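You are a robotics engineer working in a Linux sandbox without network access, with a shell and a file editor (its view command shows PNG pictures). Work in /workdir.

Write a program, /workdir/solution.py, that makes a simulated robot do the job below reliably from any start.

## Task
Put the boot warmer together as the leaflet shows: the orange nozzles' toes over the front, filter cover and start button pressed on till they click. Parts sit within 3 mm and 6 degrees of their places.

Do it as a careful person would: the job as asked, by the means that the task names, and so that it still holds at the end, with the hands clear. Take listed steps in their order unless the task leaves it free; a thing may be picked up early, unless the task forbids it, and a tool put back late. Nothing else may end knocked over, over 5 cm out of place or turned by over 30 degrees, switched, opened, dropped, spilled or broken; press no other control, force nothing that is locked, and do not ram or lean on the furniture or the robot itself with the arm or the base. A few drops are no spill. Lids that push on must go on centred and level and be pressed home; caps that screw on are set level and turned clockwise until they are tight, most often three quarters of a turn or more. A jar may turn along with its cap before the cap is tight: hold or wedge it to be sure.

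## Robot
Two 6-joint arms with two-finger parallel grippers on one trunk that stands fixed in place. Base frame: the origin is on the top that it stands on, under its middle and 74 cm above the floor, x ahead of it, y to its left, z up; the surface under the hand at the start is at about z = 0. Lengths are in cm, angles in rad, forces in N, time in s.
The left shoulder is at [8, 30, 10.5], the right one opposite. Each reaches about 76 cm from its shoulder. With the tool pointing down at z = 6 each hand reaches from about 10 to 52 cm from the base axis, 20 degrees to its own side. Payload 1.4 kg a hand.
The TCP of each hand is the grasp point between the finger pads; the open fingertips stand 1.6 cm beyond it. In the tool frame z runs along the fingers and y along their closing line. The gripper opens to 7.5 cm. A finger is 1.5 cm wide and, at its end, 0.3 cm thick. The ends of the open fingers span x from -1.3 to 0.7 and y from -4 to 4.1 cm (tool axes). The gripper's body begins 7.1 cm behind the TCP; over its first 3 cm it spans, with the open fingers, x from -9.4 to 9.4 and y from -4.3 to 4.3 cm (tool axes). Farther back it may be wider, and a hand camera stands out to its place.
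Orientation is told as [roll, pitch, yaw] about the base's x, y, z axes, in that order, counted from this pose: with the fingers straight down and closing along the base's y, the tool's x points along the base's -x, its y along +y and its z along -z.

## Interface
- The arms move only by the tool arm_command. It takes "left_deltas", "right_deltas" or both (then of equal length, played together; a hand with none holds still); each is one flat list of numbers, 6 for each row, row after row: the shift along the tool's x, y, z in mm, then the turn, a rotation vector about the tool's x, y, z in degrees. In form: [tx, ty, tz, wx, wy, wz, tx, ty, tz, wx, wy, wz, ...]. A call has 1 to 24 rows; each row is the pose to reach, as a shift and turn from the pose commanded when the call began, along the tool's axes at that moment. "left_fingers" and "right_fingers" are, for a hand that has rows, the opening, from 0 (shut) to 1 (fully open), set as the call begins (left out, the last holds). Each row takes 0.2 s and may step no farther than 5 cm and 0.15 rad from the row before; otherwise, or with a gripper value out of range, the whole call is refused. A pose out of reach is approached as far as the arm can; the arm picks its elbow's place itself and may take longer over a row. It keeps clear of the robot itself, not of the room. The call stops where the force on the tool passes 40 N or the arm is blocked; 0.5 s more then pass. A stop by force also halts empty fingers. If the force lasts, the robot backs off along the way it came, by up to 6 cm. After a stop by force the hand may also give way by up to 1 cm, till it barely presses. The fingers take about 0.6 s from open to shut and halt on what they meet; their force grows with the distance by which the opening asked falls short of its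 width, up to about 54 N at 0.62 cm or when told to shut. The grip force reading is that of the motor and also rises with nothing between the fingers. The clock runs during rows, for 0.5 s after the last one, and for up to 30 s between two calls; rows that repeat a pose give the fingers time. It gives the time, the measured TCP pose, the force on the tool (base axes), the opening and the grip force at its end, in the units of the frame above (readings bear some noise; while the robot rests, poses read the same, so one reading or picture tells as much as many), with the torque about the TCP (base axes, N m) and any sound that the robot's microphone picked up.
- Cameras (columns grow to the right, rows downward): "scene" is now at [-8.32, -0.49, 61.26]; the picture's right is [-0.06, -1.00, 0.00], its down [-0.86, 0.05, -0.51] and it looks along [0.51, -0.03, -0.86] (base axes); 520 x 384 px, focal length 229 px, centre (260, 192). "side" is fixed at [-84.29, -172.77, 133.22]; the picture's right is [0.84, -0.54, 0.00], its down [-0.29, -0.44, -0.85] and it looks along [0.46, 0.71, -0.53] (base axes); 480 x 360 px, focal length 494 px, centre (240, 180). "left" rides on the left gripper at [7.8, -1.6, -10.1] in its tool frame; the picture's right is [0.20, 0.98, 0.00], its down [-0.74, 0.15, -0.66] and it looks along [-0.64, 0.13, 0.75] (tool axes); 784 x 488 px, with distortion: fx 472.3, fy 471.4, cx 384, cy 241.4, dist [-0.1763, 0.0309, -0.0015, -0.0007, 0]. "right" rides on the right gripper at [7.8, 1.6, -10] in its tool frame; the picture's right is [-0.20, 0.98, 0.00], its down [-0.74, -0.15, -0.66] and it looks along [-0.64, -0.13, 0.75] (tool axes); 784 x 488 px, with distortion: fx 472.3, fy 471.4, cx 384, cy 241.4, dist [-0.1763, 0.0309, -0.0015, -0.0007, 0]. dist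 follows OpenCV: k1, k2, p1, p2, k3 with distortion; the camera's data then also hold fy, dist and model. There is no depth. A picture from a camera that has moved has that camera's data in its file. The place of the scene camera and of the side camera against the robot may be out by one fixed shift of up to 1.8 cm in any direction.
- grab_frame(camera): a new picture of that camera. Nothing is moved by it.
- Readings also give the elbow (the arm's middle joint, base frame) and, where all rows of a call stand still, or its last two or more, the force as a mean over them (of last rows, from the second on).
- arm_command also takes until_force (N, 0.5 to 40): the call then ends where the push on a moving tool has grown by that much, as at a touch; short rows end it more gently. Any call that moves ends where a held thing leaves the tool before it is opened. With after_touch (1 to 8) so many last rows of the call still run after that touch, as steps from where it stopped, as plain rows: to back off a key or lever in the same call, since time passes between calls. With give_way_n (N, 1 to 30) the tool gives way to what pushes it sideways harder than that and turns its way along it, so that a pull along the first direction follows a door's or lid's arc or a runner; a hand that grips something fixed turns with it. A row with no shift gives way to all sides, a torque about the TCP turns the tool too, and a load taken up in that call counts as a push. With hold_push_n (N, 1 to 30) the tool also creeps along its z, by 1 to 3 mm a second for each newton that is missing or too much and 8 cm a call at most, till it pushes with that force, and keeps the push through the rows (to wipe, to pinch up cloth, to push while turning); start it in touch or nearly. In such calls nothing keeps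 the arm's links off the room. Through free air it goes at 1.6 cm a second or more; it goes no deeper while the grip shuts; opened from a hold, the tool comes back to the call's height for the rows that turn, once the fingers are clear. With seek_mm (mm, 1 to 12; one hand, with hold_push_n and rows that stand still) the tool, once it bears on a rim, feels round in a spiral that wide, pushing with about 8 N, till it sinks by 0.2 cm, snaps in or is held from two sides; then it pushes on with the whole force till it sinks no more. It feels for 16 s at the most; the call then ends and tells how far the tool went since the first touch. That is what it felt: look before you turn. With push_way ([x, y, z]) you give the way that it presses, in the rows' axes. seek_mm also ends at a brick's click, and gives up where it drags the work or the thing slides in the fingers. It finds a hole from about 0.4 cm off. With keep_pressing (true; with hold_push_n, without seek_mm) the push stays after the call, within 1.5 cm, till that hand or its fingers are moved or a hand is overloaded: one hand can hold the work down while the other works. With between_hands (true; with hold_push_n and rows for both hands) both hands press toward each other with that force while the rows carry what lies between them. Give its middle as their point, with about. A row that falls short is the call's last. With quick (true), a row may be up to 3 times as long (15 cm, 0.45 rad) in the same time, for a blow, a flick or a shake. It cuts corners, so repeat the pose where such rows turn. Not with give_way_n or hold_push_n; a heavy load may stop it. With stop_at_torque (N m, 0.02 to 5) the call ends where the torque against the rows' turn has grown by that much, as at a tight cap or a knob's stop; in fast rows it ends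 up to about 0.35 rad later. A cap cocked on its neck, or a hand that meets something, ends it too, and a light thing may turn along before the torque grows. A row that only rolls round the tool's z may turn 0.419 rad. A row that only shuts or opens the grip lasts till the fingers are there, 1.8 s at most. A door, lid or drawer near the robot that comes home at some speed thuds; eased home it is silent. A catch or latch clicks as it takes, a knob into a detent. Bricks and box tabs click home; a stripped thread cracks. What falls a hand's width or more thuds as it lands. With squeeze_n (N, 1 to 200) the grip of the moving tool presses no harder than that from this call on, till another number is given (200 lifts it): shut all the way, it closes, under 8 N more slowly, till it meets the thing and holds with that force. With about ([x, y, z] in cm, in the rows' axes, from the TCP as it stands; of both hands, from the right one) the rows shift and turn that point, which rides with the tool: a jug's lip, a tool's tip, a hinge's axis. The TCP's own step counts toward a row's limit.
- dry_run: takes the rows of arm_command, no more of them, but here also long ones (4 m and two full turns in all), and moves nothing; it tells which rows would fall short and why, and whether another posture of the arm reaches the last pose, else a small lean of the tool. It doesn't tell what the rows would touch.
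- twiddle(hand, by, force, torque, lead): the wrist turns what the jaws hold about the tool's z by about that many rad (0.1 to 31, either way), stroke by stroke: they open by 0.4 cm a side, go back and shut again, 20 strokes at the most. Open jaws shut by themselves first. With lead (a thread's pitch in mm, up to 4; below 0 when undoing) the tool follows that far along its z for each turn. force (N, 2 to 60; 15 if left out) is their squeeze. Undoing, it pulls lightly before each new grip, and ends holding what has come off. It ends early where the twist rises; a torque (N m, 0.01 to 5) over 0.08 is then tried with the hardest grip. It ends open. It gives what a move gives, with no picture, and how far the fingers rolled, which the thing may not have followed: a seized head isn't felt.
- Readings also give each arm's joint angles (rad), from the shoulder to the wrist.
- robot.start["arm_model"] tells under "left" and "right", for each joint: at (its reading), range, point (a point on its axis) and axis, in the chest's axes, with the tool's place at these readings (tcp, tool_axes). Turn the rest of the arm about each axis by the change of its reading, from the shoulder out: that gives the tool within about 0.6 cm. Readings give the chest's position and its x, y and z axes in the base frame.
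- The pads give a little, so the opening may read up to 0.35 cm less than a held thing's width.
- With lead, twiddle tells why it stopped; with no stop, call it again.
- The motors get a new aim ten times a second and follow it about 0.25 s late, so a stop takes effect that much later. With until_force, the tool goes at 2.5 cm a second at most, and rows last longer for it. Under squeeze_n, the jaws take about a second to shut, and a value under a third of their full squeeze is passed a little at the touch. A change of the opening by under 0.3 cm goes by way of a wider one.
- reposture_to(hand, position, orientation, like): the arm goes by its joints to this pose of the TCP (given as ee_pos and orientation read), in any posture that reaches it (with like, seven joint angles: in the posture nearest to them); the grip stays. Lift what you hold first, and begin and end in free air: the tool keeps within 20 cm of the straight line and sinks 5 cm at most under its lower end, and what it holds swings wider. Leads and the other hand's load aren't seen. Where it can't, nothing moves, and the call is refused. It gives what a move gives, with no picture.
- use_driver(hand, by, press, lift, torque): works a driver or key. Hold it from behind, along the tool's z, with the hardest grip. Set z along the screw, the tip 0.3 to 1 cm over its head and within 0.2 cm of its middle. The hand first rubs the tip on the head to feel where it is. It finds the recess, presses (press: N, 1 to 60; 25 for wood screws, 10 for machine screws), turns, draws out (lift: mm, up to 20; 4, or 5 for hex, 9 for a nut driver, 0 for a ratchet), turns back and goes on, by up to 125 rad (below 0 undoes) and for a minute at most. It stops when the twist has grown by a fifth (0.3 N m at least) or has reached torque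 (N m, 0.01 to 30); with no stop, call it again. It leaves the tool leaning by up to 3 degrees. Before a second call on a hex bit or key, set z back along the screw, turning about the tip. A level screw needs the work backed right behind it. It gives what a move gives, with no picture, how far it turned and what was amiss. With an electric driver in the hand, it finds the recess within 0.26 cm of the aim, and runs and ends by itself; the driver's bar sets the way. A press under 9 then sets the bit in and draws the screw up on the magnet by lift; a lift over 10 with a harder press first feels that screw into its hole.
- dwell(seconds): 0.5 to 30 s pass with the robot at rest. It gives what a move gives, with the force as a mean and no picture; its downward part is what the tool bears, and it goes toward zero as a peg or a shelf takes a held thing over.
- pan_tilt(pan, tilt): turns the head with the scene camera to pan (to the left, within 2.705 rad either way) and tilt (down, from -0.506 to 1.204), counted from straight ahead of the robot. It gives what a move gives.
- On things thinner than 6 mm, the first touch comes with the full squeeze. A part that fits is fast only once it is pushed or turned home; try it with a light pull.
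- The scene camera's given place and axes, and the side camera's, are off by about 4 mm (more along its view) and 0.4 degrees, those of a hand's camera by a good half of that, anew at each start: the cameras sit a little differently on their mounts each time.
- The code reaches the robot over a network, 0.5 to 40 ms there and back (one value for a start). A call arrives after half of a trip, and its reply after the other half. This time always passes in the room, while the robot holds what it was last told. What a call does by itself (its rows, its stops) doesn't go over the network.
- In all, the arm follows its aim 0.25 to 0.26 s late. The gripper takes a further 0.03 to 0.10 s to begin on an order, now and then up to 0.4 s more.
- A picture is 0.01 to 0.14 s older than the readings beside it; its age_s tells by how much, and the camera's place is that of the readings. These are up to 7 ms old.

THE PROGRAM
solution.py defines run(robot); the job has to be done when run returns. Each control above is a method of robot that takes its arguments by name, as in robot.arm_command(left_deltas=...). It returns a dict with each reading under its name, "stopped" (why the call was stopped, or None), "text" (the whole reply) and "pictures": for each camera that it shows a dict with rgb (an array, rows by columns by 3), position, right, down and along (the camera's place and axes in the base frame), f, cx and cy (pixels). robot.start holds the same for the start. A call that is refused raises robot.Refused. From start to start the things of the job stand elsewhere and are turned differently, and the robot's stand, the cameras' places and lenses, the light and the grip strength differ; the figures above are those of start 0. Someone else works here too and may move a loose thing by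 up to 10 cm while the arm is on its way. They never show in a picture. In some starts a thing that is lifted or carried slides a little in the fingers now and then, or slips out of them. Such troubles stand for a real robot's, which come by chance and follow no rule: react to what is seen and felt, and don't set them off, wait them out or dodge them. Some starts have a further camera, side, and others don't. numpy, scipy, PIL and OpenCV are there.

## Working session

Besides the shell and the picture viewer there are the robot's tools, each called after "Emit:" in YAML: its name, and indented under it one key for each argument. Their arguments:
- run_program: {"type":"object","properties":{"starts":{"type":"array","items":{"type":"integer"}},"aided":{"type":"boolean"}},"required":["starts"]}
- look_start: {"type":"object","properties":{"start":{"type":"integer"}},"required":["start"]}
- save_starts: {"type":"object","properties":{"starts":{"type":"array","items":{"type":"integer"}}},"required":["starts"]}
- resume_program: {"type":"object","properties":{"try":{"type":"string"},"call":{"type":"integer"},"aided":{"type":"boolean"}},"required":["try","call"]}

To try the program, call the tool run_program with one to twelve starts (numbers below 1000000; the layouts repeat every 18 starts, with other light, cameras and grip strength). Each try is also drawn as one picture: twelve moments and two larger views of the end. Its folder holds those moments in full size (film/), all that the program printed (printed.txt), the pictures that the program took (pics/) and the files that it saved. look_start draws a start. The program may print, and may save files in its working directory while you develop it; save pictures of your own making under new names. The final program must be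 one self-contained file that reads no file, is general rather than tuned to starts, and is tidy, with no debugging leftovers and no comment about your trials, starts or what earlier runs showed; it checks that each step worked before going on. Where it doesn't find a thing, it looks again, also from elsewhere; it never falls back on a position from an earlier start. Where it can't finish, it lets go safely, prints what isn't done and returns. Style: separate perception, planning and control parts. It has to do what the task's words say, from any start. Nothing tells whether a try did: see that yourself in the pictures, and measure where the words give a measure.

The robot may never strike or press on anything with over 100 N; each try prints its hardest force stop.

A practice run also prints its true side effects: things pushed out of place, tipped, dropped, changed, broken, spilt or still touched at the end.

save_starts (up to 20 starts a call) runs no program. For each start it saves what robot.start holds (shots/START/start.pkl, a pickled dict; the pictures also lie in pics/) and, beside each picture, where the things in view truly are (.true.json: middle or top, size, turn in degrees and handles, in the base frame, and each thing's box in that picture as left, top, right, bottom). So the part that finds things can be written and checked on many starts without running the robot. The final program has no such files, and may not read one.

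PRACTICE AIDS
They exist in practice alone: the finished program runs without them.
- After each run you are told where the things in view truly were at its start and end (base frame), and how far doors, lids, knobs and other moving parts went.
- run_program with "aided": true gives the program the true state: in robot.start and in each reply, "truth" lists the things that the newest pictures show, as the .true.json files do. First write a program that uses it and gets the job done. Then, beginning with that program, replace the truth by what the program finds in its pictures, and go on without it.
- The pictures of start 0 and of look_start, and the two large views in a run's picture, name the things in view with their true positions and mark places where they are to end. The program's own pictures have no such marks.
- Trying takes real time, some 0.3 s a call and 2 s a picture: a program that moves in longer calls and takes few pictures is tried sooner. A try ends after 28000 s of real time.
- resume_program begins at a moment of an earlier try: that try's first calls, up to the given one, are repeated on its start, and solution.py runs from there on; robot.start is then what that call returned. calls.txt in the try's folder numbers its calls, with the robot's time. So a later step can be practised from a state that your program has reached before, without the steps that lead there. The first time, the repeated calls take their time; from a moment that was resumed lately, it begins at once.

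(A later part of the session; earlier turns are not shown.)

```bash
cd /workdir; sed -n 1,330p src/30_perception.py
```

```text
# ======================================================================================
# Perception
# ======================================================================================

def spreads(shifts, degrees):
    """Covariance of a twist from the standard deviations of its shifts and turns."""
    return np.diag(np.r_[np.broadcast_to(shifts, 3), np.broadcast_to(degrees, 3) * DEG] ** 2)


def reframe(covariance, frame):
    """Covariance of a twist in a frame, as that of the same twist in the frame's parent."""
    return adjoint(frame) @ covariance @ adjoint(frame).T


class Picture:
    """A camera's picture with its lens; points are given in the camera's frame."""

    GAMMA = 1.4  # blur is even in this power of the pixel values, so edges lie where they seem to

    def __init__(self, data):
        self.rgb = data["rgb"].astype(np.float32)
        self.size = np.array(self.rgb.shape[1::-1])
        self.focal = np.array([data["f"], data.get("fy", data["f"])])
        self.centre = np.array([data["cx"], data["cy"]])
        self.lens = np.array(data.get("dist", np.zeros(5)))
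        axes = np.array([data["right"], data["down"], data["along"]]).T
        self.stated_pose = pose(Rotation.from_matrix(axes).as_matrix(), data["position"])
        self.smooth = cv2.GaussianBlur((self.rgb / 255) ** self.GAMMA, (0, 0), 0.7)
        self.edge_maps = {}

    def project(self, points):
        """Pixels of points; those behind or far beside the camera fall outside the picture."""
        depth = np.maximum(points[..., 2], 1e-3)
        x, y = points[..., 0] / depth, points[..., 1] / depth
        if self.lens.any():
            k1, k2, p1, p2, k3 = self.lens
            r = np.minimum(x * x + y * y, 2.0)
            gain = 1 + r * (k1 + r * (k2 + r * k3))
            x, y = x * gain + 2 * p1 * x * y + p2 * (r + 2 * x * x), y * gain + 2 * p2 * x * y + p1 * (r + 2 * y * y)
        return np.stack([x, y], -1) * self.focal + self.centre

    def trace(self, points, steps):
        """Pixels of edge samples, the edges' normals there and the samples' lengths in pixels."""
        pixels = self.project(points)
        along = (self.project(points + 0.05 * steps) - pixels) / 0.05
        return pixels, unit(along)[..., ::-1] * [-1, 1], norm(along)

    def contains(self, pixels, border=3):
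        return ((pixels > border) & (pixels < self.size - 1 - border)).all(-1)

    def cells(self, pixels):
        """Row and column indices of pixels, kept within the picture."""
        whole = np.clip(pixels + 0.5, 0, self.size - 1).astype(int)
        return whole[..., 1], whole[..., 0]

    def edge_map(self, blur):
        """How clearly an edge runs through each pixel, for eight directions of its normal."""
        if not self.edge_maps:
            image = cv2.GaussianBlur(np.log(self.rgb + 40), (0, 0), 1.1)
            dx, dy = cv2.Sobel(image, -1, 1, 0, scale=1 / 8), cv2.Sobel(image, -1, 0, 1, scale=1 / 8)
            channel = np.argmax(dx * dx + dy * dy, 2)[..., None]
            dx, dy = np.take_along_axis(dx, channel, 2), np.take_along_axis(dy, channel, 2)
            power = dx * dx + dy * dy + 1e-12
            angles = np.arange(8, dtype=np.float32) * np.pi / 8
            aligned = (dx * np.cos(angles) + dy * np.sin(angles)) ** 2 / power
            aligned = aligned * aligned * aligned
            sharp = aligned * aligned * power / (power + 0.02 ** 2)
            self.edge_maps[0] = sharp - 0.7 * sharp.mean(2, keepdims=True)
        if blur not in self.edge_maps:
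            self.edge_maps[blur] = cv2.GaussianBlur(self.edge_maps[0], (0, 0), blur) * max(blur, 1.5)
        return self.edge_maps[blur]

    def edginess(self, pixels, normals, blur):
        direction = np.round(np.arctan2(normals[..., 1], normals[..., 0]) * 8 / np.pi).astype(int) % 8
        return self.edge_map(blur)[(*self.cells(pixels), direction)] * self.contains(pixels, 0)

    def nearest_edges(self, pixels, normals, shades, sigma):
        """Offset along each normal to the likeliest edge, and that edge's contrast."""
        reach = np.ceil(2.5 * sigma + 1)
        offsets = np.arange(-reach - 1.5, reach + 1.6, 0.5)
        lines = pixels[:, None] + normals[:, None] * offsets[:, None]
        profile = 0
        for aside in (-1.5, 0, 1.5):
            grid = (lines + aside * normals[:, None, ::-1] * [1, -1]).astype(np.float32)
            profile = profile + cv2.remap(self.smooth, grid, None, cv2.INTER_LINEAR, borderMode=cv2.BORDER_REPLICATE) / 3
        change = profile[:, 2:] - profile[:, :-2]
        slope = norm(change)
        before, here, after = slope[:, :-2], slope[:, 1:-1], slope[:, 2:]
        peak = (here > before) & (here >= after) & (change[:, 1:-1].sum(2) * shades[:, None] >= 0)
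        places = offsets[2:-2] + 0.25 * (before - after) / np.minimum(before - 2 * here + after, -1e-9) * peak
        logs = np.log(profile ** (1 / self.GAMMA) * 255 + 40)
        contrast = norm(logs[:, 3:-1] - logs[:, 1:-3]) / np.sqrt(3) * peak
        best = np.arange(len(pixels)), np.argmax(edge_weight(places, contrast, sigma), 1)
        return places[best], contrast[best]


def edge_weight(offset, contrast, sigma):
    clear = contrast ** 2 / (contrast ** 2 + 0.02 ** 2) * np.sqrt(np.minimum(contrast / 0.12, 1))
    return clear * np.exp(-0.5 * (offset / sigma) ** 2)


class Filter:
    """Error-state Kalman filter; each owner of a block of the state applies its own corrections."""

    def __init__(self):
        self.covariance = np.zeros((0, 0))
        self.owners = []

    def __len__(self):
        return len(self.covariance)

    def enrol(self, owner, size):
        block = slice(len(self), len(self) + size)
        self.covariance = np.pad(self.covariance, (0, size))
        self.owners.append((owner, block))
        return block

    def stir(self, block, noise, keep=1.0):
        """Keeps that share of a block's error and adds fresh noise to it."""
        self.covariance[block] *= keep
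        self.covariance[:, block] *= keep
        self.covariance[block, block] += noise

    def sensitivity(self, thing, observer):
        """How the thing's pose as the observer has it (a twist in its own frame) follows the state."""
        return adjoint(inverse(thing.pose())) @ (thing.jacobian() - observer.jacobian())

    def uncertainty(self, thing, observer):
        sensitivity = self.sensitivity(thing, observer)
        return sensitivity @ self.covariance @ sensitivity.T

    def fuse(self, thing, observer, match, floor):
        """Takes in a match of the thing in the observer's picture, trusting it no more than the floor."""
        soften = np.linalg.inv(np.eye(6) + match.information @ floor)
        information, pull = soften @ match.information, soften @ match.pull
        applied = np.zeros(len(self))
        for _ in range(3):
            sensitivity = self.sensitivity(thing, observer)
            gap = to_twist(inverse(thing.pose()) @ observer.pose() @ match.pose) + sensitivity @ applied
            link = self.covariance @ sensitivity.T
            gain = link @ np.linalg.inv(np.eye(6) + information @ sensitivity @ link)
            step = gain @ (information @ gap + pull) - applied
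            for owner, block in self.owners:
                owner.correct(step[block])
            applied += step
        self.covariance -= gain @ information @ link.T
        self.covariance = (self.covariance + self.covariance.T) / 2


class Hand:
    """Where an arm truly is: its readings, corrected by its estimated errors."""

    OFFSET, SAG, STAND, PLAY = (slice(6 * i, 6 * i + 6) for i in range(4))
    PLAY_NOISE = np.diag(np.array([0.13, 0.13, 0.16, 0.22, 0.28, 0.22]) * DEG) ** 2

    def __init__(self, name, start, estimator):
        self.name, self.estimator = name, estimator
        self.kinematics = Kinematics(start["arm_model"][name], np.array(start["chest position"]))
        self.errors = np.zeros(24)
        self.errors[self.SAG] = np.array([0, 0.07, 0.15, 0.45, 1.0, 0]) * DEG
        self.block = estimator.enrol(self, 24)
        self.read_pose = self.pose_in(start)
        self.q = self.kinematics.joints(self.read_pose)
        self.opening, self.held = FULL_OPENING, None
        estimator.stir(self.block, self.first_covariance())
        self.camera = HandCamera(self, inverse(self.read_pose) @ Picture(start["pictures"][name]).stated_pose)

    def first_covariance(self):
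        """The joints may be far out, but together they leave the fingertips near their readings."""
        sigmas = np.r_[np.full(6, 3.0 * DEG), np.array([0, 0.05, 0.1, 0.3, 0.8, 0]) * DEG,
                       np.full(3, 1.5), np.full(3, 0.7 * DEG), np.sqrt(np.diag(self.PLAY_NOISE))]
        covariance = np.diag(sigmas ** 2)
        x, y, _ = self.kinematics.origin
        for azimuth, distance in itertools.product((-0.8, 0.0, 0.8), (25, 42)):
            spot = shift(x + distance * np.cos(azimuth), y + distance * np.sin(azimuth), 8)
            rates = self.rates(self.kinematics.joints(spot @ hand_pose(azimuth, 0.3)))
            rates = (adjoint(inverse(spot)) @ rates)[:3]
            link = covariance @ rates.T
            covariance -= link @ np.linalg.solve(rates @ link + 2.5 ** 2 * np.eye(3), link.T)
        return covariance

    def pose_in(self, reading):
        rotation = Rotation.from_euler("xyz", reading[self.name + "_orientation"]).as_matrix()
        return pose(rotation @ FINGERS_DOWN, reading[self.name + "_ee_pos"])

    def update(self, read_pose):
        """Takes a new reading; the farther the arm has moved, the more its play has changed."""
        q = self.kinematics.joints(read_pose)
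        travel = np.abs(q - self.q).max()
        if travel > 0.003:
            keep = 0.85 * np.exp(-travel / 0.4)
            self.errors[self.PLAY] *= keep
            self.estimator.stir(slice(self.block.stop - 6, self.block.stop), (1 - keep ** 2) * self.PLAY_NOISE, keep)
        self.read_pose, self.q = read_pose, q

    def bend(self, q, errors):
        return errors[..., self.OFFSET] + errors[..., self.PLAY] + errors[..., self.SAG] * self.kinematics.gravity_torque(q)

    def stand(self, errors):
        return shift(*self.kinematics.origin) @ from_twist(errors[..., self.STAND]) @ shift(*-self.kinematics.origin)

    def links(self, q, errors=None):
        """True frames of the links at these joint readings."""
        errors = self.errors if errors is None else errors
        stand = self.stand(errors)
        return [stand @ link for link in self.kinematics.links(q + self.bend(q, errors))]

    def joints(self, tool):
        """Joint readings at which the tool truly has these poses."""
        true = self.kinematics.joints(inverse(self.stand(self.errors)) @ tool)
        return true - self.bend(true - self.bend(true, self.errors), self.errors)

    def pose(self):
        return self.links(self.q)[3]

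    def rates(self, q):
        changed = self.links(q, self.errors + 1e-5 * np.eye(24))[3]
        return to_twist(changed @ inverse(self.links(q)[3])).T / 1e-5

    def jacobian(self):
        jacobian = np.zeros((6, len(self.estimator)))
        jacobian[:, self.block] = self.rates(self.q)
        return jacobian

    def correct(self, step):
        self.errors += step

    def balls(self, q):
        """Centres of the balls that cover the arm and its camera, and their radii."""
        links = self.links(q)
        centres = [carry(link, balls[:, :3]) for link, balls in zip(links, LINK_BALLS)]
        centres.append(carry(links[3], self.camera.local[None, :3, 3]))
        return np.concatenate(centres, -2), np.r_[np.vstack(LINK_BALLS)[:, 3], CAMERA_RADIUS]

    def column(self):
        """Balls that cover the arm's fixed foot."""
        x, y, _ = carry(self.stand(self.errors), self.kinematics.origin)
        return balls_along((x, y, 1.5), (x, y, 7), 4.0)

    def fingers(self):
        return [Finger(self, side) for side in FINGERS]


class Frame:
    """Something with an uncertain pose in its parent (in the room, if it has none)."""

    def __init__(self, estimator):
        self.estimator, self.block = estimator, estimator.enrol(self, 6)
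        self.parent, self.local = None, np.eye(4)

    def attach(self, parent, local, covariance):
        self.parent, self.local = parent, local
        self.estimator.stir(self.block, covariance, keep=0.0)

    def loosen(self, covariance):
        self.estimator.stir(self.block, covariance)

    def pose(self):
        return self.local if self.parent is None else self.parent.pose() @ self.local

    def jacobian(self):
        jacobian = np.zeros((6, len(self.estimator))) if self.parent is None else self.parent.jacobian()
        jacobian[:, self.block] += adjoint(self.pose())
        return jacobian

    def correct(self, step):
        self.local = self.local @ from_twist(step)


class HandCamera(Frame):
    def __init__(self, hand, mount):
        super().__init__(hand.estimator)
        self.name, self.mount = hand.name, mount
        self.attach(hand, mount, spreads(0.2, 0.25))

    def take(self, picture):
        self.parent.update(picture.stated_pose @ inverse(self.mount))


class SceneCamera(Frame):
    """The head's camera: off by a fixed shift in the room and by a twist on its mount."""

    def __init__(self, estimator):
        super().__init__(estimator)
        self.name, self.stated = "scene", np.eye(4)
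        self.attach(Frame(estimator), np.eye(4), spreads((0.35, 0.35, 0.6), 0.4))
        self.parent.loosen(spreads(0.8, 0.0))

    def take(self, picture):
        self.local = picture.stated_pose @ inverse(self.stated) @ self.local
        self.stated = picture.stated_pose


class Finger:
    """A finger in view, which tells how the hand's camera sits."""

    def __init__(self, hand, side):
        self.hand, self.shape, self.local = hand, FINGERS[side], shift(y=side * hand.opening / 2)

    def pose(self):
        return self.hand.pose() @ self.local

    def jacobian(self):
        return self.hand.jacobian()


class Body(Frame):
    """A thing on the table, in a hand or in its place on the base."""

    def __init__(self, kind, estimator):
        super().__init__(estimator)
        self.kind, self.shape = kind, kind.shape
        self.lost = False

    def set_down(self, placed, distance, degrees):
        """Puts it on the table, uncertain by that much along the table."""
        self.attach(None, placed, spreads(0.02, 0.15))
        self.loosen(self.sliding(distance, degrees))
        self.lost = False

    def sliding(self, distance, degrees):
        """Covariance of a slide along the table."""
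        return reframe(spreads((distance, distance, 0), (0, 0, degrees)), pose(self.pose()[:3, :3].T))

    def middle(self):
        return carry(self.pose(), self.shape.middle)
```

```bash
cd /workdir; sed -n 331,624p src/30_perception.py
```

```text
@dataclass
class Match:
    """A shape fitted to a picture's edges."""
    pose: np.ndarray         # in the camera's frame
    information: np.ndarray  # what the edges tell of a twist of that pose
    pull: np.ndarray         # the information times the twist that the edges alone ask for
    support: float           # share of the outline in view that lies on edges
    shown: float             # share of the outline that is in view


class Sight:
    """A picture together with what may hide things in it."""

    def __init__(self, picture, camera, world):
        self.picture, self.camera, self.world = picture, camera, world
        self.random = np.random.default_rng(0)
        self.robot_depth = self.draw_robot()
        self.colours = None

    def draw_robot(self):
        """Depth image of the robot, but for the gripper that carries this camera."""
        balls = [POLE_BALLS]
        for hand in self.world.hands:
            balls.append(hand.column())
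            if hand.camera is not self.camera:
                balls.append(np.column_stack(hand.balls(hand.q)))
        balls = np.vstack(balls)
        centres = carry(inverse(self.camera.pose()), balls[:, :3])
        depth = np.full(self.picture.size[::-1], np.inf, np.float32)
        for centre, radius in sorted(zip(centres, balls[:, 3] + 0.5), key=lambda ball: -ball[0][2]):
            if centre[2] > 1.2 * radius:
                corners = self.picture.project(rounded(centre[None], radius))
                cv2.fillConvexPoly(depth, cv2.convexHull(np.clip(corners, -4000, 4000).astype(np.int32)), centre[2])
        return depth

    def screens(self, thing):
        """Shapes that may hide the thing, each with the camera's pose in its frame and a margin."""
        eye = self.camera.pose()
        screens = [(body.shape, inverse(body.pose()) @ eye, -0.1)
                   for body in self.world.bodies if body is not thing and not body.lost]
        for hand in self.world.hands:
            own = hand.camera is self.camera
            screens += [(finger.shape, inverse(finger.pose()) @ eye, 0.3 if own else 0.6) for finger in hand.fingers()
                        if not (isinstance(thing, Finger) and thing.shape is finger.shape and own)]
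        return screens

    def in_view(self, points, screens):
        pixels = self.picture.project(points)
        shown = self.picture.contains(pixels) & (points[:, 2] < self.robot_depth[self.picture.cells(pixels)])
        way = unit(points.mean(0))
        cone = np.arccos(np.clip(unit(points) @ way, -1, 1)).max()
        for shape, eye, margin in screens:
            centre = carry(inverse(eye), shape.middle)
            width = np.arcsin((shape.radius + 1) / norm(centre)) if shape.radius + 1 < norm(centre) else np.pi
            if shown.any() and np.arccos(np.clip(unit(centre) @ way, -1, 1)) < cone + width:
                shown[shown] = ~shape.hides(eye[:3, 3], carry(eye, points[shown]), margin)
        return shown

    def outline(self, shape, placed, screens):
        """Indices of a shape's edge samples that are in view, and their share of its whole outline."""
        eye = inverse(placed)[:3, 3]
        samples = shape.outline(eye, finest=2.6 * norm(eye - shape.middle) / self.picture.focal[0])
        if len(samples) == 0:
            return samples, 0.0
        shown = self.in_view(carry(placed, shape.points[samples]), screens)
        return samples[shown], shown.mean()

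    def trace(self, shape, placed, samples):
        return self.picture.trace(carry(placed, shape.points[samples]), shape.steps[samples] @ placed[:3, :3].T)

    def pixel_rates(self, shape, placed, samples, normals):
        """How far the samples move along their normals with a twist of the shape."""
        points = shape.points[samples]
        moved = self.picture.project(carry(placed, points + 1e-3 * np.eye(4, 3)[:, None]))
        rates = ((moved[:3] - moved[3]) * normals).sum(-1).T / 1e-3
        return np.c_[rates, np.cross(points, rates)]

    def explore(self, shape, placed, samples, covariance, blur):
        """Cross-entropy search for the twist that lays the outline on edges."""
        _, normals, lengths = self.trace(shape, placed, samples)
        chosen = self.random.choice(len(samples), min(len(samples), 220), replace=False, p=lengths / lengths.sum())
        points, normals = shape.points[samples[chosen]], normals[chosen]
        covariance = covariance + 1e-9 * np.eye(6)
        prior, mean, scatter = np.linalg.inv(covariance), np.zeros(6), covariance
        for step in [b for b in (8.0, 5.0, 3.0) if b < blur] + [2.0, 1.2]:
            twists = self.random.multivariate_normal(mean, scatter, 1500 if blur > 8 else 600, method="eigh")
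            twists[0] = mean
            pixels = self.picture.project(carry(placed @ from_twist(twists), points))
            scores = self.picture.edginess(pixels, normals, step).mean(1) - 0.003 * (twists @ prior * twists).sum(1)
            best = twists[np.argsort(-scores)[:len(twists) // 22]]
            mean, scatter = best[:len(best) // 3].mean(0), 1.2 * np.cov(best.T) + 1e-4 * covariance
        return mean

    def fit(self, shape, expected, covariance, screens):
        """Fits a shape, expected at a pose in the camera's frame, to the edges; None if it is out of view."""
        placed = expected
        samples, shown = self.outline(shape, placed, screens)
        if len(samples) < 12:
            return None
        rates = self.pixel_rates(shape, placed, samples, self.trace(shape, placed, samples)[1])
        doubt = np.sqrt(np.percentile((rates @ covariance * rates).sum(1), 80))
        if doubt > 1.8:
            placed = expected @ from_twist(self.explore(shape, placed, samples, covariance, doubt))
        for number, sigma in enumerate((2.5, 2.0, 1.5, 1.2, 1.2)):
            if number in (0, 2):
                samples, shown = self.outline(shape, placed, screens)
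                if len(samples) < 12:
                    return None
            pixels, normals, lengths = self.trace(shape, placed, samples)
            offsets, contrast = self.picture.nearest_edges(pixels, normals, shape.shade[samples], sigma)
            lengths = np.minimum(lengths / 8, 1)
            weights = edge_weight(offsets, contrast, sigma) * lengths / 1.2 ** 2
            rates = self.pixel_rates(shape, placed, samples, normals)
            information, pull = rates.T @ (rates * weights[:, None]), rates.T @ (offsets * weights)
            twist = to_twist(inverse(expected) @ placed)
            step = np.linalg.solve(np.eye(6) + covariance @ information, covariance @ pull - twist)
            placed, pull = placed @ from_twist(step), pull - information @ step
        on_edge = contrast ** 4 / (contrast ** 4 + 0.014 ** 4) / (1 + (offsets / 1.1) ** 4)
        return Match(placed, information, pull, float(on_edge @ lengths / lengths.sum()), shown)

    def likeness(self, colour, pixels):
        """How well the picture at these pixels suits a colour given against the table's, from 0 to 1."""
        if self.colours is None:
            logs = np.log(cv2.GaussianBlur(self.picture.rgb, (0, 0), 0.8) + 8)
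            colours = np.dstack([logs[..., 0] - logs[..., 1], logs[..., 2] - logs[..., 1], logs.mean(2)])
            self.colours = colours - self.table_colour(colours)
        tint = 0.09 + 0.2 * norm(np.array(colour[:2]))
        return np.exp(-0.5 * norm((self.colours[self.picture.cells(pixels)] - colour) / (tint, tint, 0.36)) ** 2)

    def table_colour(self, colours):
        points = carry(inverse(self.camera.pose()), box(np.arange(5, 52), np.arange(-45, 46), [0]))
        shown = self.in_view(points, self.screens(None))
        seen = colours[self.picture.cells(self.picture.project(points[shown]))] if shown.sum() > 30 else colours.reshape(-1, 3)
        low, high = np.percentile(seen[:, 2], (50, 90))
        return np.median(seen[(seen[:, 2] >= low) & (seen[:, 2] <= high)], 0)

    def colour_match(self, kind, placed, screens):
        """How well the colour within the outline suits a kind; None if too little of it is in view."""
        shape = kind.shape
        inner = carry(placed, shape.middle + 0.7 * (shape.skin - shape.middle))
        shown = self.in_view(inner, screens)
        return self.likeness(kind.colour, self.picture.project(inner[shown])).mean() if shown.mean() > 0.25 else None

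    def on_table(self, kind, placed, screens):
        """Whether what surrounds a thing at this pose in the room has the table's colour."""
        x, y, _ = carry(placed, kind.shape.middle)
        around = carry(inverse(self.camera.pose()), ring(kind.shape.radius + 1.5, 0, x, y))
        shown = self.in_view(around, screens)
        return shown.sum() < 8 or np.percentile(self.likeness((0, 0, -0.2), self.picture.project(around[shown])), 70) > 0.3

    def guesses(self, kind, rest, xs, ys, count):
        """The likeliest poses of a kind resting in that way on a part of the table."""
        shape, view = kind.shape, inverse(self.camera.pose())
        step = float(np.clip(shape.radius / 7, 0.5, 1.3))
        spots = box(np.arange(*xs, step), np.arange(*ys, step), [0])
        middles = carry(view, spots + carry(rest, shape.middle))
        around = self.picture.project(middles[:, None] + 0.3 * shape.radius * ring(1, 0, corners=6) @ view[:3, :3].T)
        colour = self.likeness(kind.colour, around).mean(1)
        keep = np.nonzero(self.in_view(middles, self.screens(None)) & (colour > 0.12))[0]
        upright_round = kind.symmetry == 0 and abs(rest[2, 2]) > 0.99
        yaws = np.arange(0, 2 * np.pi / max(kind.symmetry * (rest[2, 2] > 0.99), 1), 1.3 * step / shape.radius)
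        yaws = np.zeros(1) if upright_round else yaws
        keep = keep[np.argsort(-colour[keep])[:60000 // len(yaws)]]
        if len(keep) == 0:
            return []
        blur = float(np.clip(np.round(0.4 * step * self.picture.focal[0] / np.median(middles[keep, 2])), 1.2, 8.0))
        poses = pose(position=spots[keep])[:, None] @ turn("z", yaws) @ rest
        scores = np.array([self.template_scores(shape, view @ poses[:, i], blur) for i in range(len(yaws))]).T
        scores += 0.15 * colour[keep, None]
        guesses = []
        while len(guesses) < count and scores.max() > 0:
            spot, yaw = np.unravel_index(np.argmax(scores), scores.shape)
            guesses.append(poses[spot, yaw])
            near = norm(spots[keep] - spots[keep[spot]]) < max(1.5, 0.25 * shape.radius)
            scores[np.ix_(near, np.cos(yaws - yaws[yaw]) > 0.7)] = 0
        return guesses

    def template_scores(self, shape, poses, blur):
        ways = unit(inverse(poses)[:, :3, 3] - shape.middle)
        sectors = np.round(np.c_[np.arctan2(ways[:, 1], ways[:, 0]), np.arcsin(ways[:, 2])] / (10 * DEG)).astype(int)
        codes = sectors[:, 0] * 100 + sectors[:, 1]
        _, first, which = np.unique(codes, return_index=True, return_inverse=True)
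        samples = np.array([shape.template(*sectors[i]) for i in first])[which]
        axes = np.swapaxes(poses[:, :3, :3], 1, 2)
        pixels, normals, _ = self.picture.trace(shape.points[samples] @ axes + poses[:, None, :3, 3], shape.steps[samples] @ axes)
        return self.picture.edginess(pixels, normals, blur).mean(1)

    def detect(self, kind, rests, xs, ys, count):
        """Candidates for a kind on a part of the table, the best first: (merit, pose in the room, match)."""
        found, eye, screens = [], self.camera.pose(), self.screens(None)
        for rest in rests:
            for guess in self.guesses(kind, rest, xs, ys, count):
                slack = reframe(spreads((0.4, 0.4, 0.12), (0.4, 0.4, 40 / kind.shape.radius)), pose(guess[:3, :3].T))
                match = self.fit(kind.shape, inverse(eye) @ guess, slack, screens)
                colour = self.colour_match(kind, match.pose, screens) if match else None
                if colour is not None and self.on_table(kind, guess, screens):
                    merit = match.support * min(1, 0.45 + colour) * min(1, 0.3 + match.shown)
                    moved = eye @ match.pose @ inverse(guess)
                    level = turn("z", yaw_of(moved)) @ guess
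                    level[:2, 3] = (eye @ match.pose)[:2, 3]
                    found.append((merit, level, match))
                    dbg.candidate(kind, level, match, colour, merit)  #dbg
        return sorted(found, key=lambda candidate: -candidate[0])


class World:
    """What is known of the room: the arms, the cameras and the things."""

    TABLE = (-3, 66), (-72, 72)
    GOOD_SUPPORT, FAIR_SUPPORT, GOOD_MERIT = 0.75, 0.55, 0.66

    def __init__(self, start):
        self.estimator = Filter()
        self.hands = [Hand(name, start, self.estimator) for name in ("left", "right")]
        self.scene_camera = SceneCamera(self.estimator)
        self.bodies = []

    def all_of(self, kind):
        return [body for body in self.bodies if body.kind is kind]

    def missing(self):
        """The kinds of which not all are accounted for."""
        return [kind for kind in KINDS if sum(not body.lost for body in self.all_of(kind)) < kind.count]

    def sight(self, camera, data):
        picture = Picture(data)
        camera.take(picture)
        return Sight(picture, camera, self)

    def match(self, sight, thing, extra=0.0):
        covariance = self.estimator.uncertainty(thing, sight.camera) + extra + self.floor(sight, thing)
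        return sight.fit(thing.shape, inverse(sight.camera.pose()) @ thing.pose(), covariance, sight.screens(thing))

    def floor(self, sight, thing):
        """What a picture cannot tell of a thing's pose, however clear its edges."""
        eye = inverse(thing.pose()) @ sight.camera.pose()
        ray = thing.shape.middle - eye[:3, 3]
        floor = spreads(0.01 + 0.15 * norm(ray) / sight.picture.focal[0], 0.1)
        floor[:3, :3] += np.outer(ray, ray) * (0.012 / thing.shape.radius) ** 2
        return floor

    def fuse(self, sight, thing, match):
        self.estimator.fuse(thing, sight.camera, match, self.floor(sight, thing))

    def track(self, sight, body, slack=None):
        """Refines a body's pose; if it does not fit there, lets it have moved by the slack."""
        match = self.match(sight, body)
        if match and slack is not None and match.support < 0.9:
            other = self.match(sight, body, slack)
            if other and other.support > max(match.support + 0.08, self.FAIR_SUPPORT):
                body.loosen(slack)
                match = other
        if match and match.support > self.FAIR_SUPPORT:
            self.fuse(sight, body, match)
        dbg.tracked(sight, body, match)  #dbg
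        return match

    def see_fingers(self, sight):
        for finger in sight.camera.parent.fingers():
            match = self.match(sight, finger)
            dbg.tracked(sight, finger, match)  #dbg
            if match and match.support > self.FAIR_SUPPORT:
                self.estimator.fuse(finger, sight.camera, match, spreads(0.06, 0.6))

    def overlaps(self, kind, placed):
        """Whether a thing at this pose would stand in another or in the robot."""
        skin, middle = carry(placed, kind.shape.skin), carry(placed, kind.shape.middle)
        balls = np.vstack([POLE_BALLS[:1]] + [hand.column() for hand in self.hands])
        if (norm(skin[:, None] - balls[:, :3]) < balls[:, 3] - 2).any():
            return True
        inner = (skin + middle) / 2
        return any(body.shape.box_distance(carry(inverse(body.pose()), inner)).min() < 0
                   for body in self.bodies if not body.lost and body.kind is not LEAFLET)

    def discover(self, sight, any_way_up=False, region=TABLE):
        """Looks through a picture for the things that are missing."""
        for kinds in ([BASE], [LEAFLET, PAN], KINDS[3:], KINDS[2:]):
            candidates = []
            for kind in filter(kinds.__contains__, self.missing()):
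                rests = kind.rests() if any_way_up and kind.grips else kind.rests()[:1]
                candidates += [(kind, *found) for found in sight.detect(kind, rests, *region, 4 + 3 * kind.count)]
            for kind, merit, placed, match in sorted(candidates, key=lambda candidate: -candidate[1]):
                if merit > self.GOOD_MERIT and kind in self.missing() and not self.overlaps(kind, placed):
                    self.adopt(sight, kind, placed, match)

    def adopt(self, sight, kind, placed, match):
        lost = [body for body in self.all_of(kind) if body.lost]
        if lost:
            body = min(lost, key=lambda body: norm(body.middle() - placed[:3, 3]))
        else:
            body = Body(kind, self.estimator)
            self.bodies.append(body)
        body.set_down(placed, 3.0, 10)
        self.fuse(sight, body, match)
```

```bash
cd /workdir; cat src/40_planning.py
```

```text
# ======================================================================================
# Planning
# ======================================================================================

STANDOFF, LIFT, HOVER = 6.5, 3.5, 2.5


@dataclass
class Grasp:
    """A grip with one anchor and one tilt of the hand."""
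    tool: np.ndarray  # the tool's pose in the thing's frame
    width: float
    wide: float       # opening with which to reach round the thing
    cost: float

    @property
    def loose(self):
        """Opening with which to let go of the thing."""
        return min(self.wide, self.width + 1.3)


def grasps_of(kind, tilts, room):
    """The grasps at these tilts in which the thing stays clear of the gripper's body."""
    grasps = [Grasp(shift(*anchor) @ hand_pose(grip.azimuth, tilt * DEG) @ shift(z=-grip.depth), grip.width,
                    min(FULL_OPENING, grip.width + room),
                    0.25 * norm(np.subtract(anchor, grip.anchors[0])) + 0.8 * ((tilt - 12) * DEG) ** 2
                    + 0.5 * (2.2 - min(room, FULL_OPENING - grip.width)))
              for grip in kind.grips for anchor in grip.anchors for tilt in tilts]
    balls = LINK_BALLS[3]
    return [grasp for grasp in grasps if (kind.shape.distance(carry(grasp.tool, balls[:, :3])) - balls[:, 3]).min() > 0.3]


@dataclass
class Transfer:
    """One move of a part, to its slot or, where it needs another grasp first, to a pose on the table."""
    hand: Hand
    body: Body
    grasp: Grasp
    facing: np.ndarray  # the equivalent of the body's pose to which the grasp applies
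    goal: np.ndarray
    slot: Slot
    cost: float

    def pick_pose(self):
        return self.body.pose() @ self.facing @ self.grasp.tool


class Planner:
    """Clearances, free paths, viewpoints and grasps, for the world as it is estimated."""

    LEAST_GAP, LEAST_SLACK = 0.15, 0.07
    JOINT_REACH = np.array([40.0, 40.0, 35.0, 22.0, 17.0, 10.0])

    def __init__(self, world):
        self.world = world
        self.random = np.random.default_rng(0)
        self.imagined = []

    def seat(self, slot):
        """Pose of a part in its slot."""
        if slot.below is None:
            return self.world.all_of(BASE)[0].pose() @ slot.seat
        return (slot.below.part.pose() if slot.below.part else self.seat(slot.below)) @ slot.seat

    def gaps(self, centres, radii, obstacles, cap):
        """Least distance of each row of balls from the obstacles, given as (shape, pose)."""
        least = np.full(len(centres), cap)
        middles = centres.mean(1)
        reaches = (norm(centres - middles[:, None]) + radii).max(1)
        for shape, placed in obstacles:
            back = inverse(placed)
            rows = np.nonzero(shape.box_distance(carry(back, middles)) - reaches < least)[0]
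            if len(rows):
                local = carry(back, centres[rows])
                distance = shape.box_distance(local) - radii
                close = distance < least[rows, None]
                distance[close] = shape.distance(local[close]) - np.broadcast_to(radii, close.shape)[close]
                least[rows] = np.minimum(least[rows], distance.min(1))
        return least

    def clearance(self, hand, q, opening, load=None, ignore=(), cap=4.0):
        """Least distance of the arm and its load (shape, pose in the tool) from all else, for rows of joints."""
        bodies = [body for body in self.world.bodies if body.parent is not hand and body not in ignore]
        obstacles = [(body.shape, body.pose()) for body in bodies] + self.imagined
        tool = hand.links(q)[3]
        centres, radii = hand.balls(q)
        fingers = np.vstack([np.vstack([skin, FINGER_TIP]) + (0, side * opening / 2, 0) for side, skin in FINGER_SKINS.items()])
        points = fingers if load is None else np.vstack([fingers, carry(load[1], load[0].skin)])
        points = carry(tool, points)
        upper, fore, wrist = np.cumsum([len(balls) for balls in LINK_BALLS[:3]])
        least = np.minimum((centres[..., 2] - radii)[:, upper:].min(1), points[..., 2].min(1))
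        shoulder = len(SHOULDER_BALLS)  # it hardly strays, so a gap there counts threefold
        least = np.minimum.reduce([least, 3 * self.gaps(centres[:, :shoulder], radii[:shoulder], obstacles, cap / 3),
                                   self.gaps(centres[:, shoulder:fore], radii[shoulder:fore], obstacles, cap),
                                   self.gaps(centres[:, fore:], radii[fore:], obstacles, cap),
                                   self.gaps(points, 0.0, obstacles, cap)])
        for leaflet in self.world.all_of(LEAFLET):
            wall = leaflet.shape.high[0] - 2
            least = np.minimum(least, wall - carry(inverse(leaflet.pose()), centres)[..., 0].max(1) - 2)
        ends = np.concatenate([centres[:, wrist:], points[:, ::5]], 1)
        end_radii = np.r_[radii[wrist:], np.zeros(ends.shape[1] - len(radii[wrist:]))]
        own = norm(ends[:, :, None] - centres[:, None, :upper]) - end_radii[:, None] - radii[:upper]
        other = self.world.hands[1 - self.world.hands.index(hand)]
        foreign = np.vstack([POLE_BALLS, other.column(), np.column_stack(other.balls(other.q)),
                             np.r_[carry(other.pose(), np.array([-1.5, 0, -3.0])), 5.5]])
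        return np.minimum.reduce([least, own.min((1, 2)), self.ball_gap(ends, end_radii, hand.column()),
                                  self.ball_gap(centres, radii, foreign) - 1.0, self.ball_gap(ends, end_radii, foreign) - 0.3])

    @staticmethod
    def ball_gap(centres, radii, balls):
        distance = cdist(centres.reshape(-1, 3), balls[:, :3]) - balls[:, 3]
        return (distance.min(1).reshape(centres.shape[:2]) - radii).min(1)

    def clearance_now(self, hand, q, cap=4.0):
        """Clearance with the present opening and load."""
        load = (hand.held.shape, hand.held.local) if hand.held else None
        return self.clearance(hand, q, hand.opening, load, cap=cap)

    def segment(self, start, end, step=1.2):
        count = int(np.ceil(norm((end - start) * self.JOINT_REACH) / step)) + 1
        return np.linspace(start, end, max(count, 2))

    def path(self, hand, goal):
        """Corners of a free path in joint space, or None; near its ends it may be as tight as they are."""
        ends = np.array([hand.q, goal])
        room = self.clearance_now(hand, ends)
        if room[1] < 0:
            return None

        def passes(q, margin):
            away = norm((q[:, None] - ends) * self.JOINT_REACH)
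            needed = np.minimum(margin, (room - 0.15 - 0.1 * np.abs(room) + 0.08 * away).min(1))
            return self.clearance_now(hand, q, margin + 0.1) >= needed

        for margin, tries in ((3.5, 120), (2.2, 300), (1.2, 900)):
            corners = self.connect(hand, ends, lambda q: passes(q, margin), tries)
            if corners is not None:
                return self.shorten(corners, lambda q: passes(q, margin))
        return None

    def connect(self, hand, ends, passes, tries):
        """Grows a random tree from either end until the two meet."""
        trees = [([end], [None]) for end in ends]

        def grow(tree, target):
            nodes, parents = tree
            nearest = int(np.argmin(norm((np.array(nodes) - target) * self.JOINT_REACH)))
            steps = self.segment(nodes[nearest], target)[1:]
            reached = 0
            for chunk in np.split(steps, [4, 20]):
                free = passes(chunk) if len(chunk) else np.ones(0, bool)
                reached += int(np.cumprod(free).sum())
                if not free.all():
                    break
            for index in sorted({reached // 2, reached} - {0}):
                nodes.append(steps[index - 1])
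                parents.append(nearest)
            return reached == len(steps)

        def branch(tree):
            nodes, parents = tree
            chain = [len(nodes) - 1]
            while parents[chain[-1]] is not None:
                chain.append(parents[chain[-1]])
            return [nodes[index] for index in chain]

        for number in range(tries):
            if grow(trees[number % 2], trees[1 - number % 2][0][-1]):
                return branch(trees[0])[::-1] + branch(trees[1])[1:]
            nodes = trees[number % 2][0]
            grow(trees[number % 2], self.sample(hand, nodes[self.random.integers(len(nodes))]))
        return None

    def sample(self, hand, near):
        """Random joint angles, mostly with the tool raised from where it is at the given ones."""
        kinematics = hand.kinematics
        rise = self.random.normal((0, 0, 7), (3, 3, 4))
        q = kinematics.joints(shift(*rise) @ kinematics.tool(near) @ from_twist(np.r_[0, 0, 0, self.random.normal(0, 0.12, 3)]))
        if self.random.random() < 0.4 or np.isnan(q).any():
            q = near + self.random.normal((0, -0.25, 0, -0.1, 0, 0), 0.35)
        low = np.maximum(kinematics.low + self.LEAST_SLACK, [-np.inf, -0.8, 0.6, -np.inf, -np.inf, -np.inf])
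        return np.clip(q, low, kinematics.high - self.LEAST_SLACK)

    def shorten(self, corners, passes):
        corners = list(corners)
        for number in range(24):
            if len(corners) == 2:
                break
            first, last = (0, len(corners) - 2) if number == 0 else np.sort(self.random.choice(len(corners) - 1, 2, replace=False))
            a, b = self.random.random(2) * (number % 2)
            start = corners[first] + a * (corners[first + 1] - corners[first])
            end = corners[last + 1] + b * (corners[last] - corners[last + 1])
            if passes(self.segment(start, end)).all():
                corners[first + 1:last + 1] = [start, end] if number % 2 else []
        return corners

    def posture_cost(self, hand, tools):
        """Joint readings for tool poses and their awkwardness, which is infinite out of reach."""
        q = hand.joints(tools)
        slack = np.minimum(hand.kinematics.slack(q), hand.kinematics.slack(q + hand.bend(q, hand.errors)) + 0.03)
        cost = 12 * np.maximum(0.25 - slack, 0) ** 2 + 0.5 * (q[..., 4] - np.pi / 2) ** 2 + 0.1 * q[..., 5] ** 2
        cost += 1.5 * np.maximum(1.1 - q[..., 2], 0) ** 2
        return q, np.where((slack > self.LEAST_SLACK) & (q[..., 1] > -0.9), cost, np.inf)

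    def viewpoint(self, hand, target, distance, side=0.0, tilt=25 * DEG, margin=3.0):
        """Joints at which the hand's camera sees a point past the fingers; side and tilt are wishes."""
        ahead = np.arctan2(*(target - hand.kinematics.origin)[1::-1])
        sides, tilts, ranges = box(np.arange(-90, 91, 15) * DEG, np.arange(-20, 61, 10) * DEG, (1.0, 1.2, 1.45)).T
        rays = np.outer(distance * ranges, unit(np.array([0.0, -0.2, 1.0])))
        tools = shift(*target) @ hand_pose(ahead + sides, tilts) @ pose(position=-carry(hand.camera.local, rays))
        q, cost = self.posture_cost(hand, tools)
        cost += (sides - side) ** 2 + (tilts - tilt) ** 2 + ranges
        for index in np.argsort(cost)[:np.isfinite(cost).sum()]:
            eye = carry(tools[index], hand.camera.local[:3, 3])
            hidden = any(body.shape.hides(carry(inverse(body.pose()), eye), carry(inverse(body.pose()), target[None]))[0]
                         for body in self.world.bodies if norm(body.middle() - target) > body.shape.radius)
            if not hidden and self.clearance_now(hand, q[index, None], margin + 1)[0] > margin:
                return q[index]
        return None

    def station_costs(self, hand, body, grasps, poses, rise, placing):
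        """Cost of taking a body from each pose (or of leaving it there) with each grasp."""
        costs = np.full((len(grasps), len(poses)), np.inf)
        for number, grasp in enumerate(grasps):
            tools = poses @ grasp.tool
            level = np.nonzero((np.abs(tools[:, 2, 1]) < 0.2) & (tools[:, 2, 2] < 0.05))[0]
            empty = [tools[level] @ shift(z=-back) for back in (0, STANDOFF / 2, STANDOFF)]
            laden = [shift(z=height) @ tools[level] for height in (1.2, rise / 2 + 0.6, rise)]
            q, cost = self.posture_cost(hand, np.array(empty + laden))
            cost = cost.max(0, initial=0)
            usable = np.isfinite(cost)
            if not usable.any():
                continue
            opening = (grasp.loose if placing else grasp.wide) + 0.4
            gaps = self.clearance(hand, q[:, usable].reshape(-1, 6), opening, None, [body], 2.5).reshape(6, -1)
            tight = 2.5 * np.maximum(1.3 - gaps[1:].min(0), 0) ** 2 + 0.3 * (2.5 - gaps[2]) ** 2
            costs[number, level[usable]] = np.where(gaps.min(0) > self.LEAST_GAP, cost[usable] + tight, np.inf)
        return costs

    def slot_costs(self, body, grasps, slot):
        """Poses in which a body fills a slot, and the costs by hand, grasp and pose."""
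        poses = self.seat(slot) @ shift(z=slot.drop) @ slot.kind.turns()
        return poses, np.array([self.station_costs(hand, body, grasps, poses, slot.depth + HOVER, True) for hand in self.world.hands])

    def pick_costs(self, body, grasps, placed):
        poses = placed @ body.kind.equivalents()
        return np.array([self.station_costs(hand, body, grasps, poses, LIFT, False) for hand in self.world.hands])

    def hardest_slot(self, slots, bodies):
        """The slot that would be hardest to reach once the others are filled."""
        def cost(slot):
            self.imagined = [(other.kind.shape, self.seat(other)) for other in slots if other is not slot]
            grasps = grasps_of(slot.kind, range(0, 61, 15), 2.2)
            costs = self.slot_costs(next(body for body in bodies if body.kind is slot.kind), grasps, slot)[1].min(2)
            self.imagined = []
            return np.minimum(costs.min(1), 20).sum()
        return max(slots, key=cost) if len(slots) > 1 else slots[0]

    def transfer(self, bodies, slot, aversion):
        """The best next move toward filling a slot with one of the bodies; None if there is none."""
        options = self.direct_moves(bodies, slot, aversion, 2.2)
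        if min(option.cost for option in options) > 2:
            options += self.direct_moves(bodies, slot, aversion, 1.1)
        for room in (2.2, 1.1):
            if min(option.cost for option in options) > 6:
                options += [self.detour(body, slot, aversion, room) for body in bodies]
        best = min(options, key=lambda option: option.cost)
        return best if np.isfinite(best.cost) else None

    def direct_moves(self, bodies, slot, aversion, room):
        grasps = grasps_of(slot.kind, range(-30, 71, 10), room)
        goals, place = self.slot_costs(bodies[0], grasps, slot)
        return [self.best_move(body, grasps, place, goals, slot, aversion) for body in bodies]

    def make_room(self, body, aversion):
        """A move that takes the nearest loose part away from a body that is hemmed in, or None."""
        def gap(other):
            return self.gaps(carry(body.pose(), body.shape.skin)[None], 0.0, [(other.shape, other.pose())], 9.0)[0]
        loose = [other for other in self.world.bodies if other.kind.grips and other.parent is None and other is not body]
        for other in sorted(loose, key=gap):
            if gap(other) < 7:
                move = self.detour(other, None, aversion, 1.4)
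                if np.isfinite(move.cost):
                    return move
        return None

    def best_move(self, body, grasps, onward, goals, slot, aversion):
        """The cheapest pick, given the onward costs by hand, grasp and goal."""
        pick = self.pick_costs(body, grasps, body.pose())
        extra = [[grasp.cost + aversion(hand, body, grasp) for grasp in grasps] for hand in self.world.hands]
        total = pick.min(2) + onward.min(2) + extra
        h, g = np.unravel_index(np.argmin(total), total.shape)
        return Transfer(self.world.hands[h], body, grasps[g], body.kind.equivalents()[np.argmin(pick[h, g])],
                        goals[np.argmin(onward[h, g])], slot, total[h, g])

    def free_spots(self, body):
        """Places on the table with room round them, a few within easy reach of either arm and of both."""
        spots = box(np.arange(10, 50, 1.5), np.arange(-48, 49, 1.5), [1.0])
        obstacles = [(other.shape, other.pose()) for other in self.world.bodies if other is not body]
        room = self.gaps(spots[:, None], 0.0, obstacles, 10.0)
        balls = np.vstack([POLE_BALLS[:1]] + [hand.column() for hand in self.world.hands])
        room = np.minimum(room, self.ball_gap(spots[:, None], 0.0, balls) - 6)
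        room[room < 4.5] = -np.inf
        left, right = (np.abs(norm(spots - hand.kinematics.origin) - 32) for hand in self.world.hands)
        chosen = []
        for stretch in (np.maximum(left, right), left, right) * 2:
            best = np.argmax(room - 0.3 * stretch)
            if np.isfinite(room[best]):
                chosen.append(spots[best] * [1, 1, 0])
                room[norm(spots - chosen[-1]) < 9] = -np.inf
        return chosen

    def detour(self, body, slot, aversion, room):
        """The first move of the cheapest way to the slot (if any) that sets the body down for a new grasp."""
        kind = body.kind
        grasps = grasps_of(kind, range(-90, 91, 15), room)
        own = np.array([grasp.cost for grasp in grasps])
        rests = kind.rests() if lean_of(body.pose()) > 2.0 and not kind.reversible else kind.rests()[:1]
        stops = [shift(*spot) @ yaw @ rest for spot in self.free_spots(body) for rest in rests
                 for yaw in turn("z", np.arange(0, 360, 360 if kind.symmetry == 0 and rest is rests[0] else 30) * DEG)]
        obstacles = [(other.shape, other.pose()) for other in self.world.bodies if other is not body]
        stops = [stop for stop in stops if self.gaps(carry(stop, kind.shape.skin)[None], 0.0, obstacles, 3.0)[0] > 1.5]
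        if not stops:
            return Transfer(None, body, None, None, None, None, np.inf)
        goals = (np.array(stops)[:, None] @ kind.turns()).reshape(-1, 4, 4)
        costs = np.array([self.station_costs(hand, body, grasps, goals, LIFT, False) for hand in self.world.hands])
        at_stop = costs.reshape(2, len(grasps), len(stops), -1).min(3)
        to_go = direct = self.slot_costs(body, grasps, slot)[1].min(2) if slot else np.zeros((2, len(grasps)))
        for _ in range(2):
            from_stop = 3 + (at_stop + (to_go + own)[..., None]).min((0, 1))
            to_go = np.minimum(direct, (at_stop + from_stop).min(2))
        return self.best_move(body, grasps, costs + np.repeat(from_stop, len(kind.turns())), goals, None, aversion)
```

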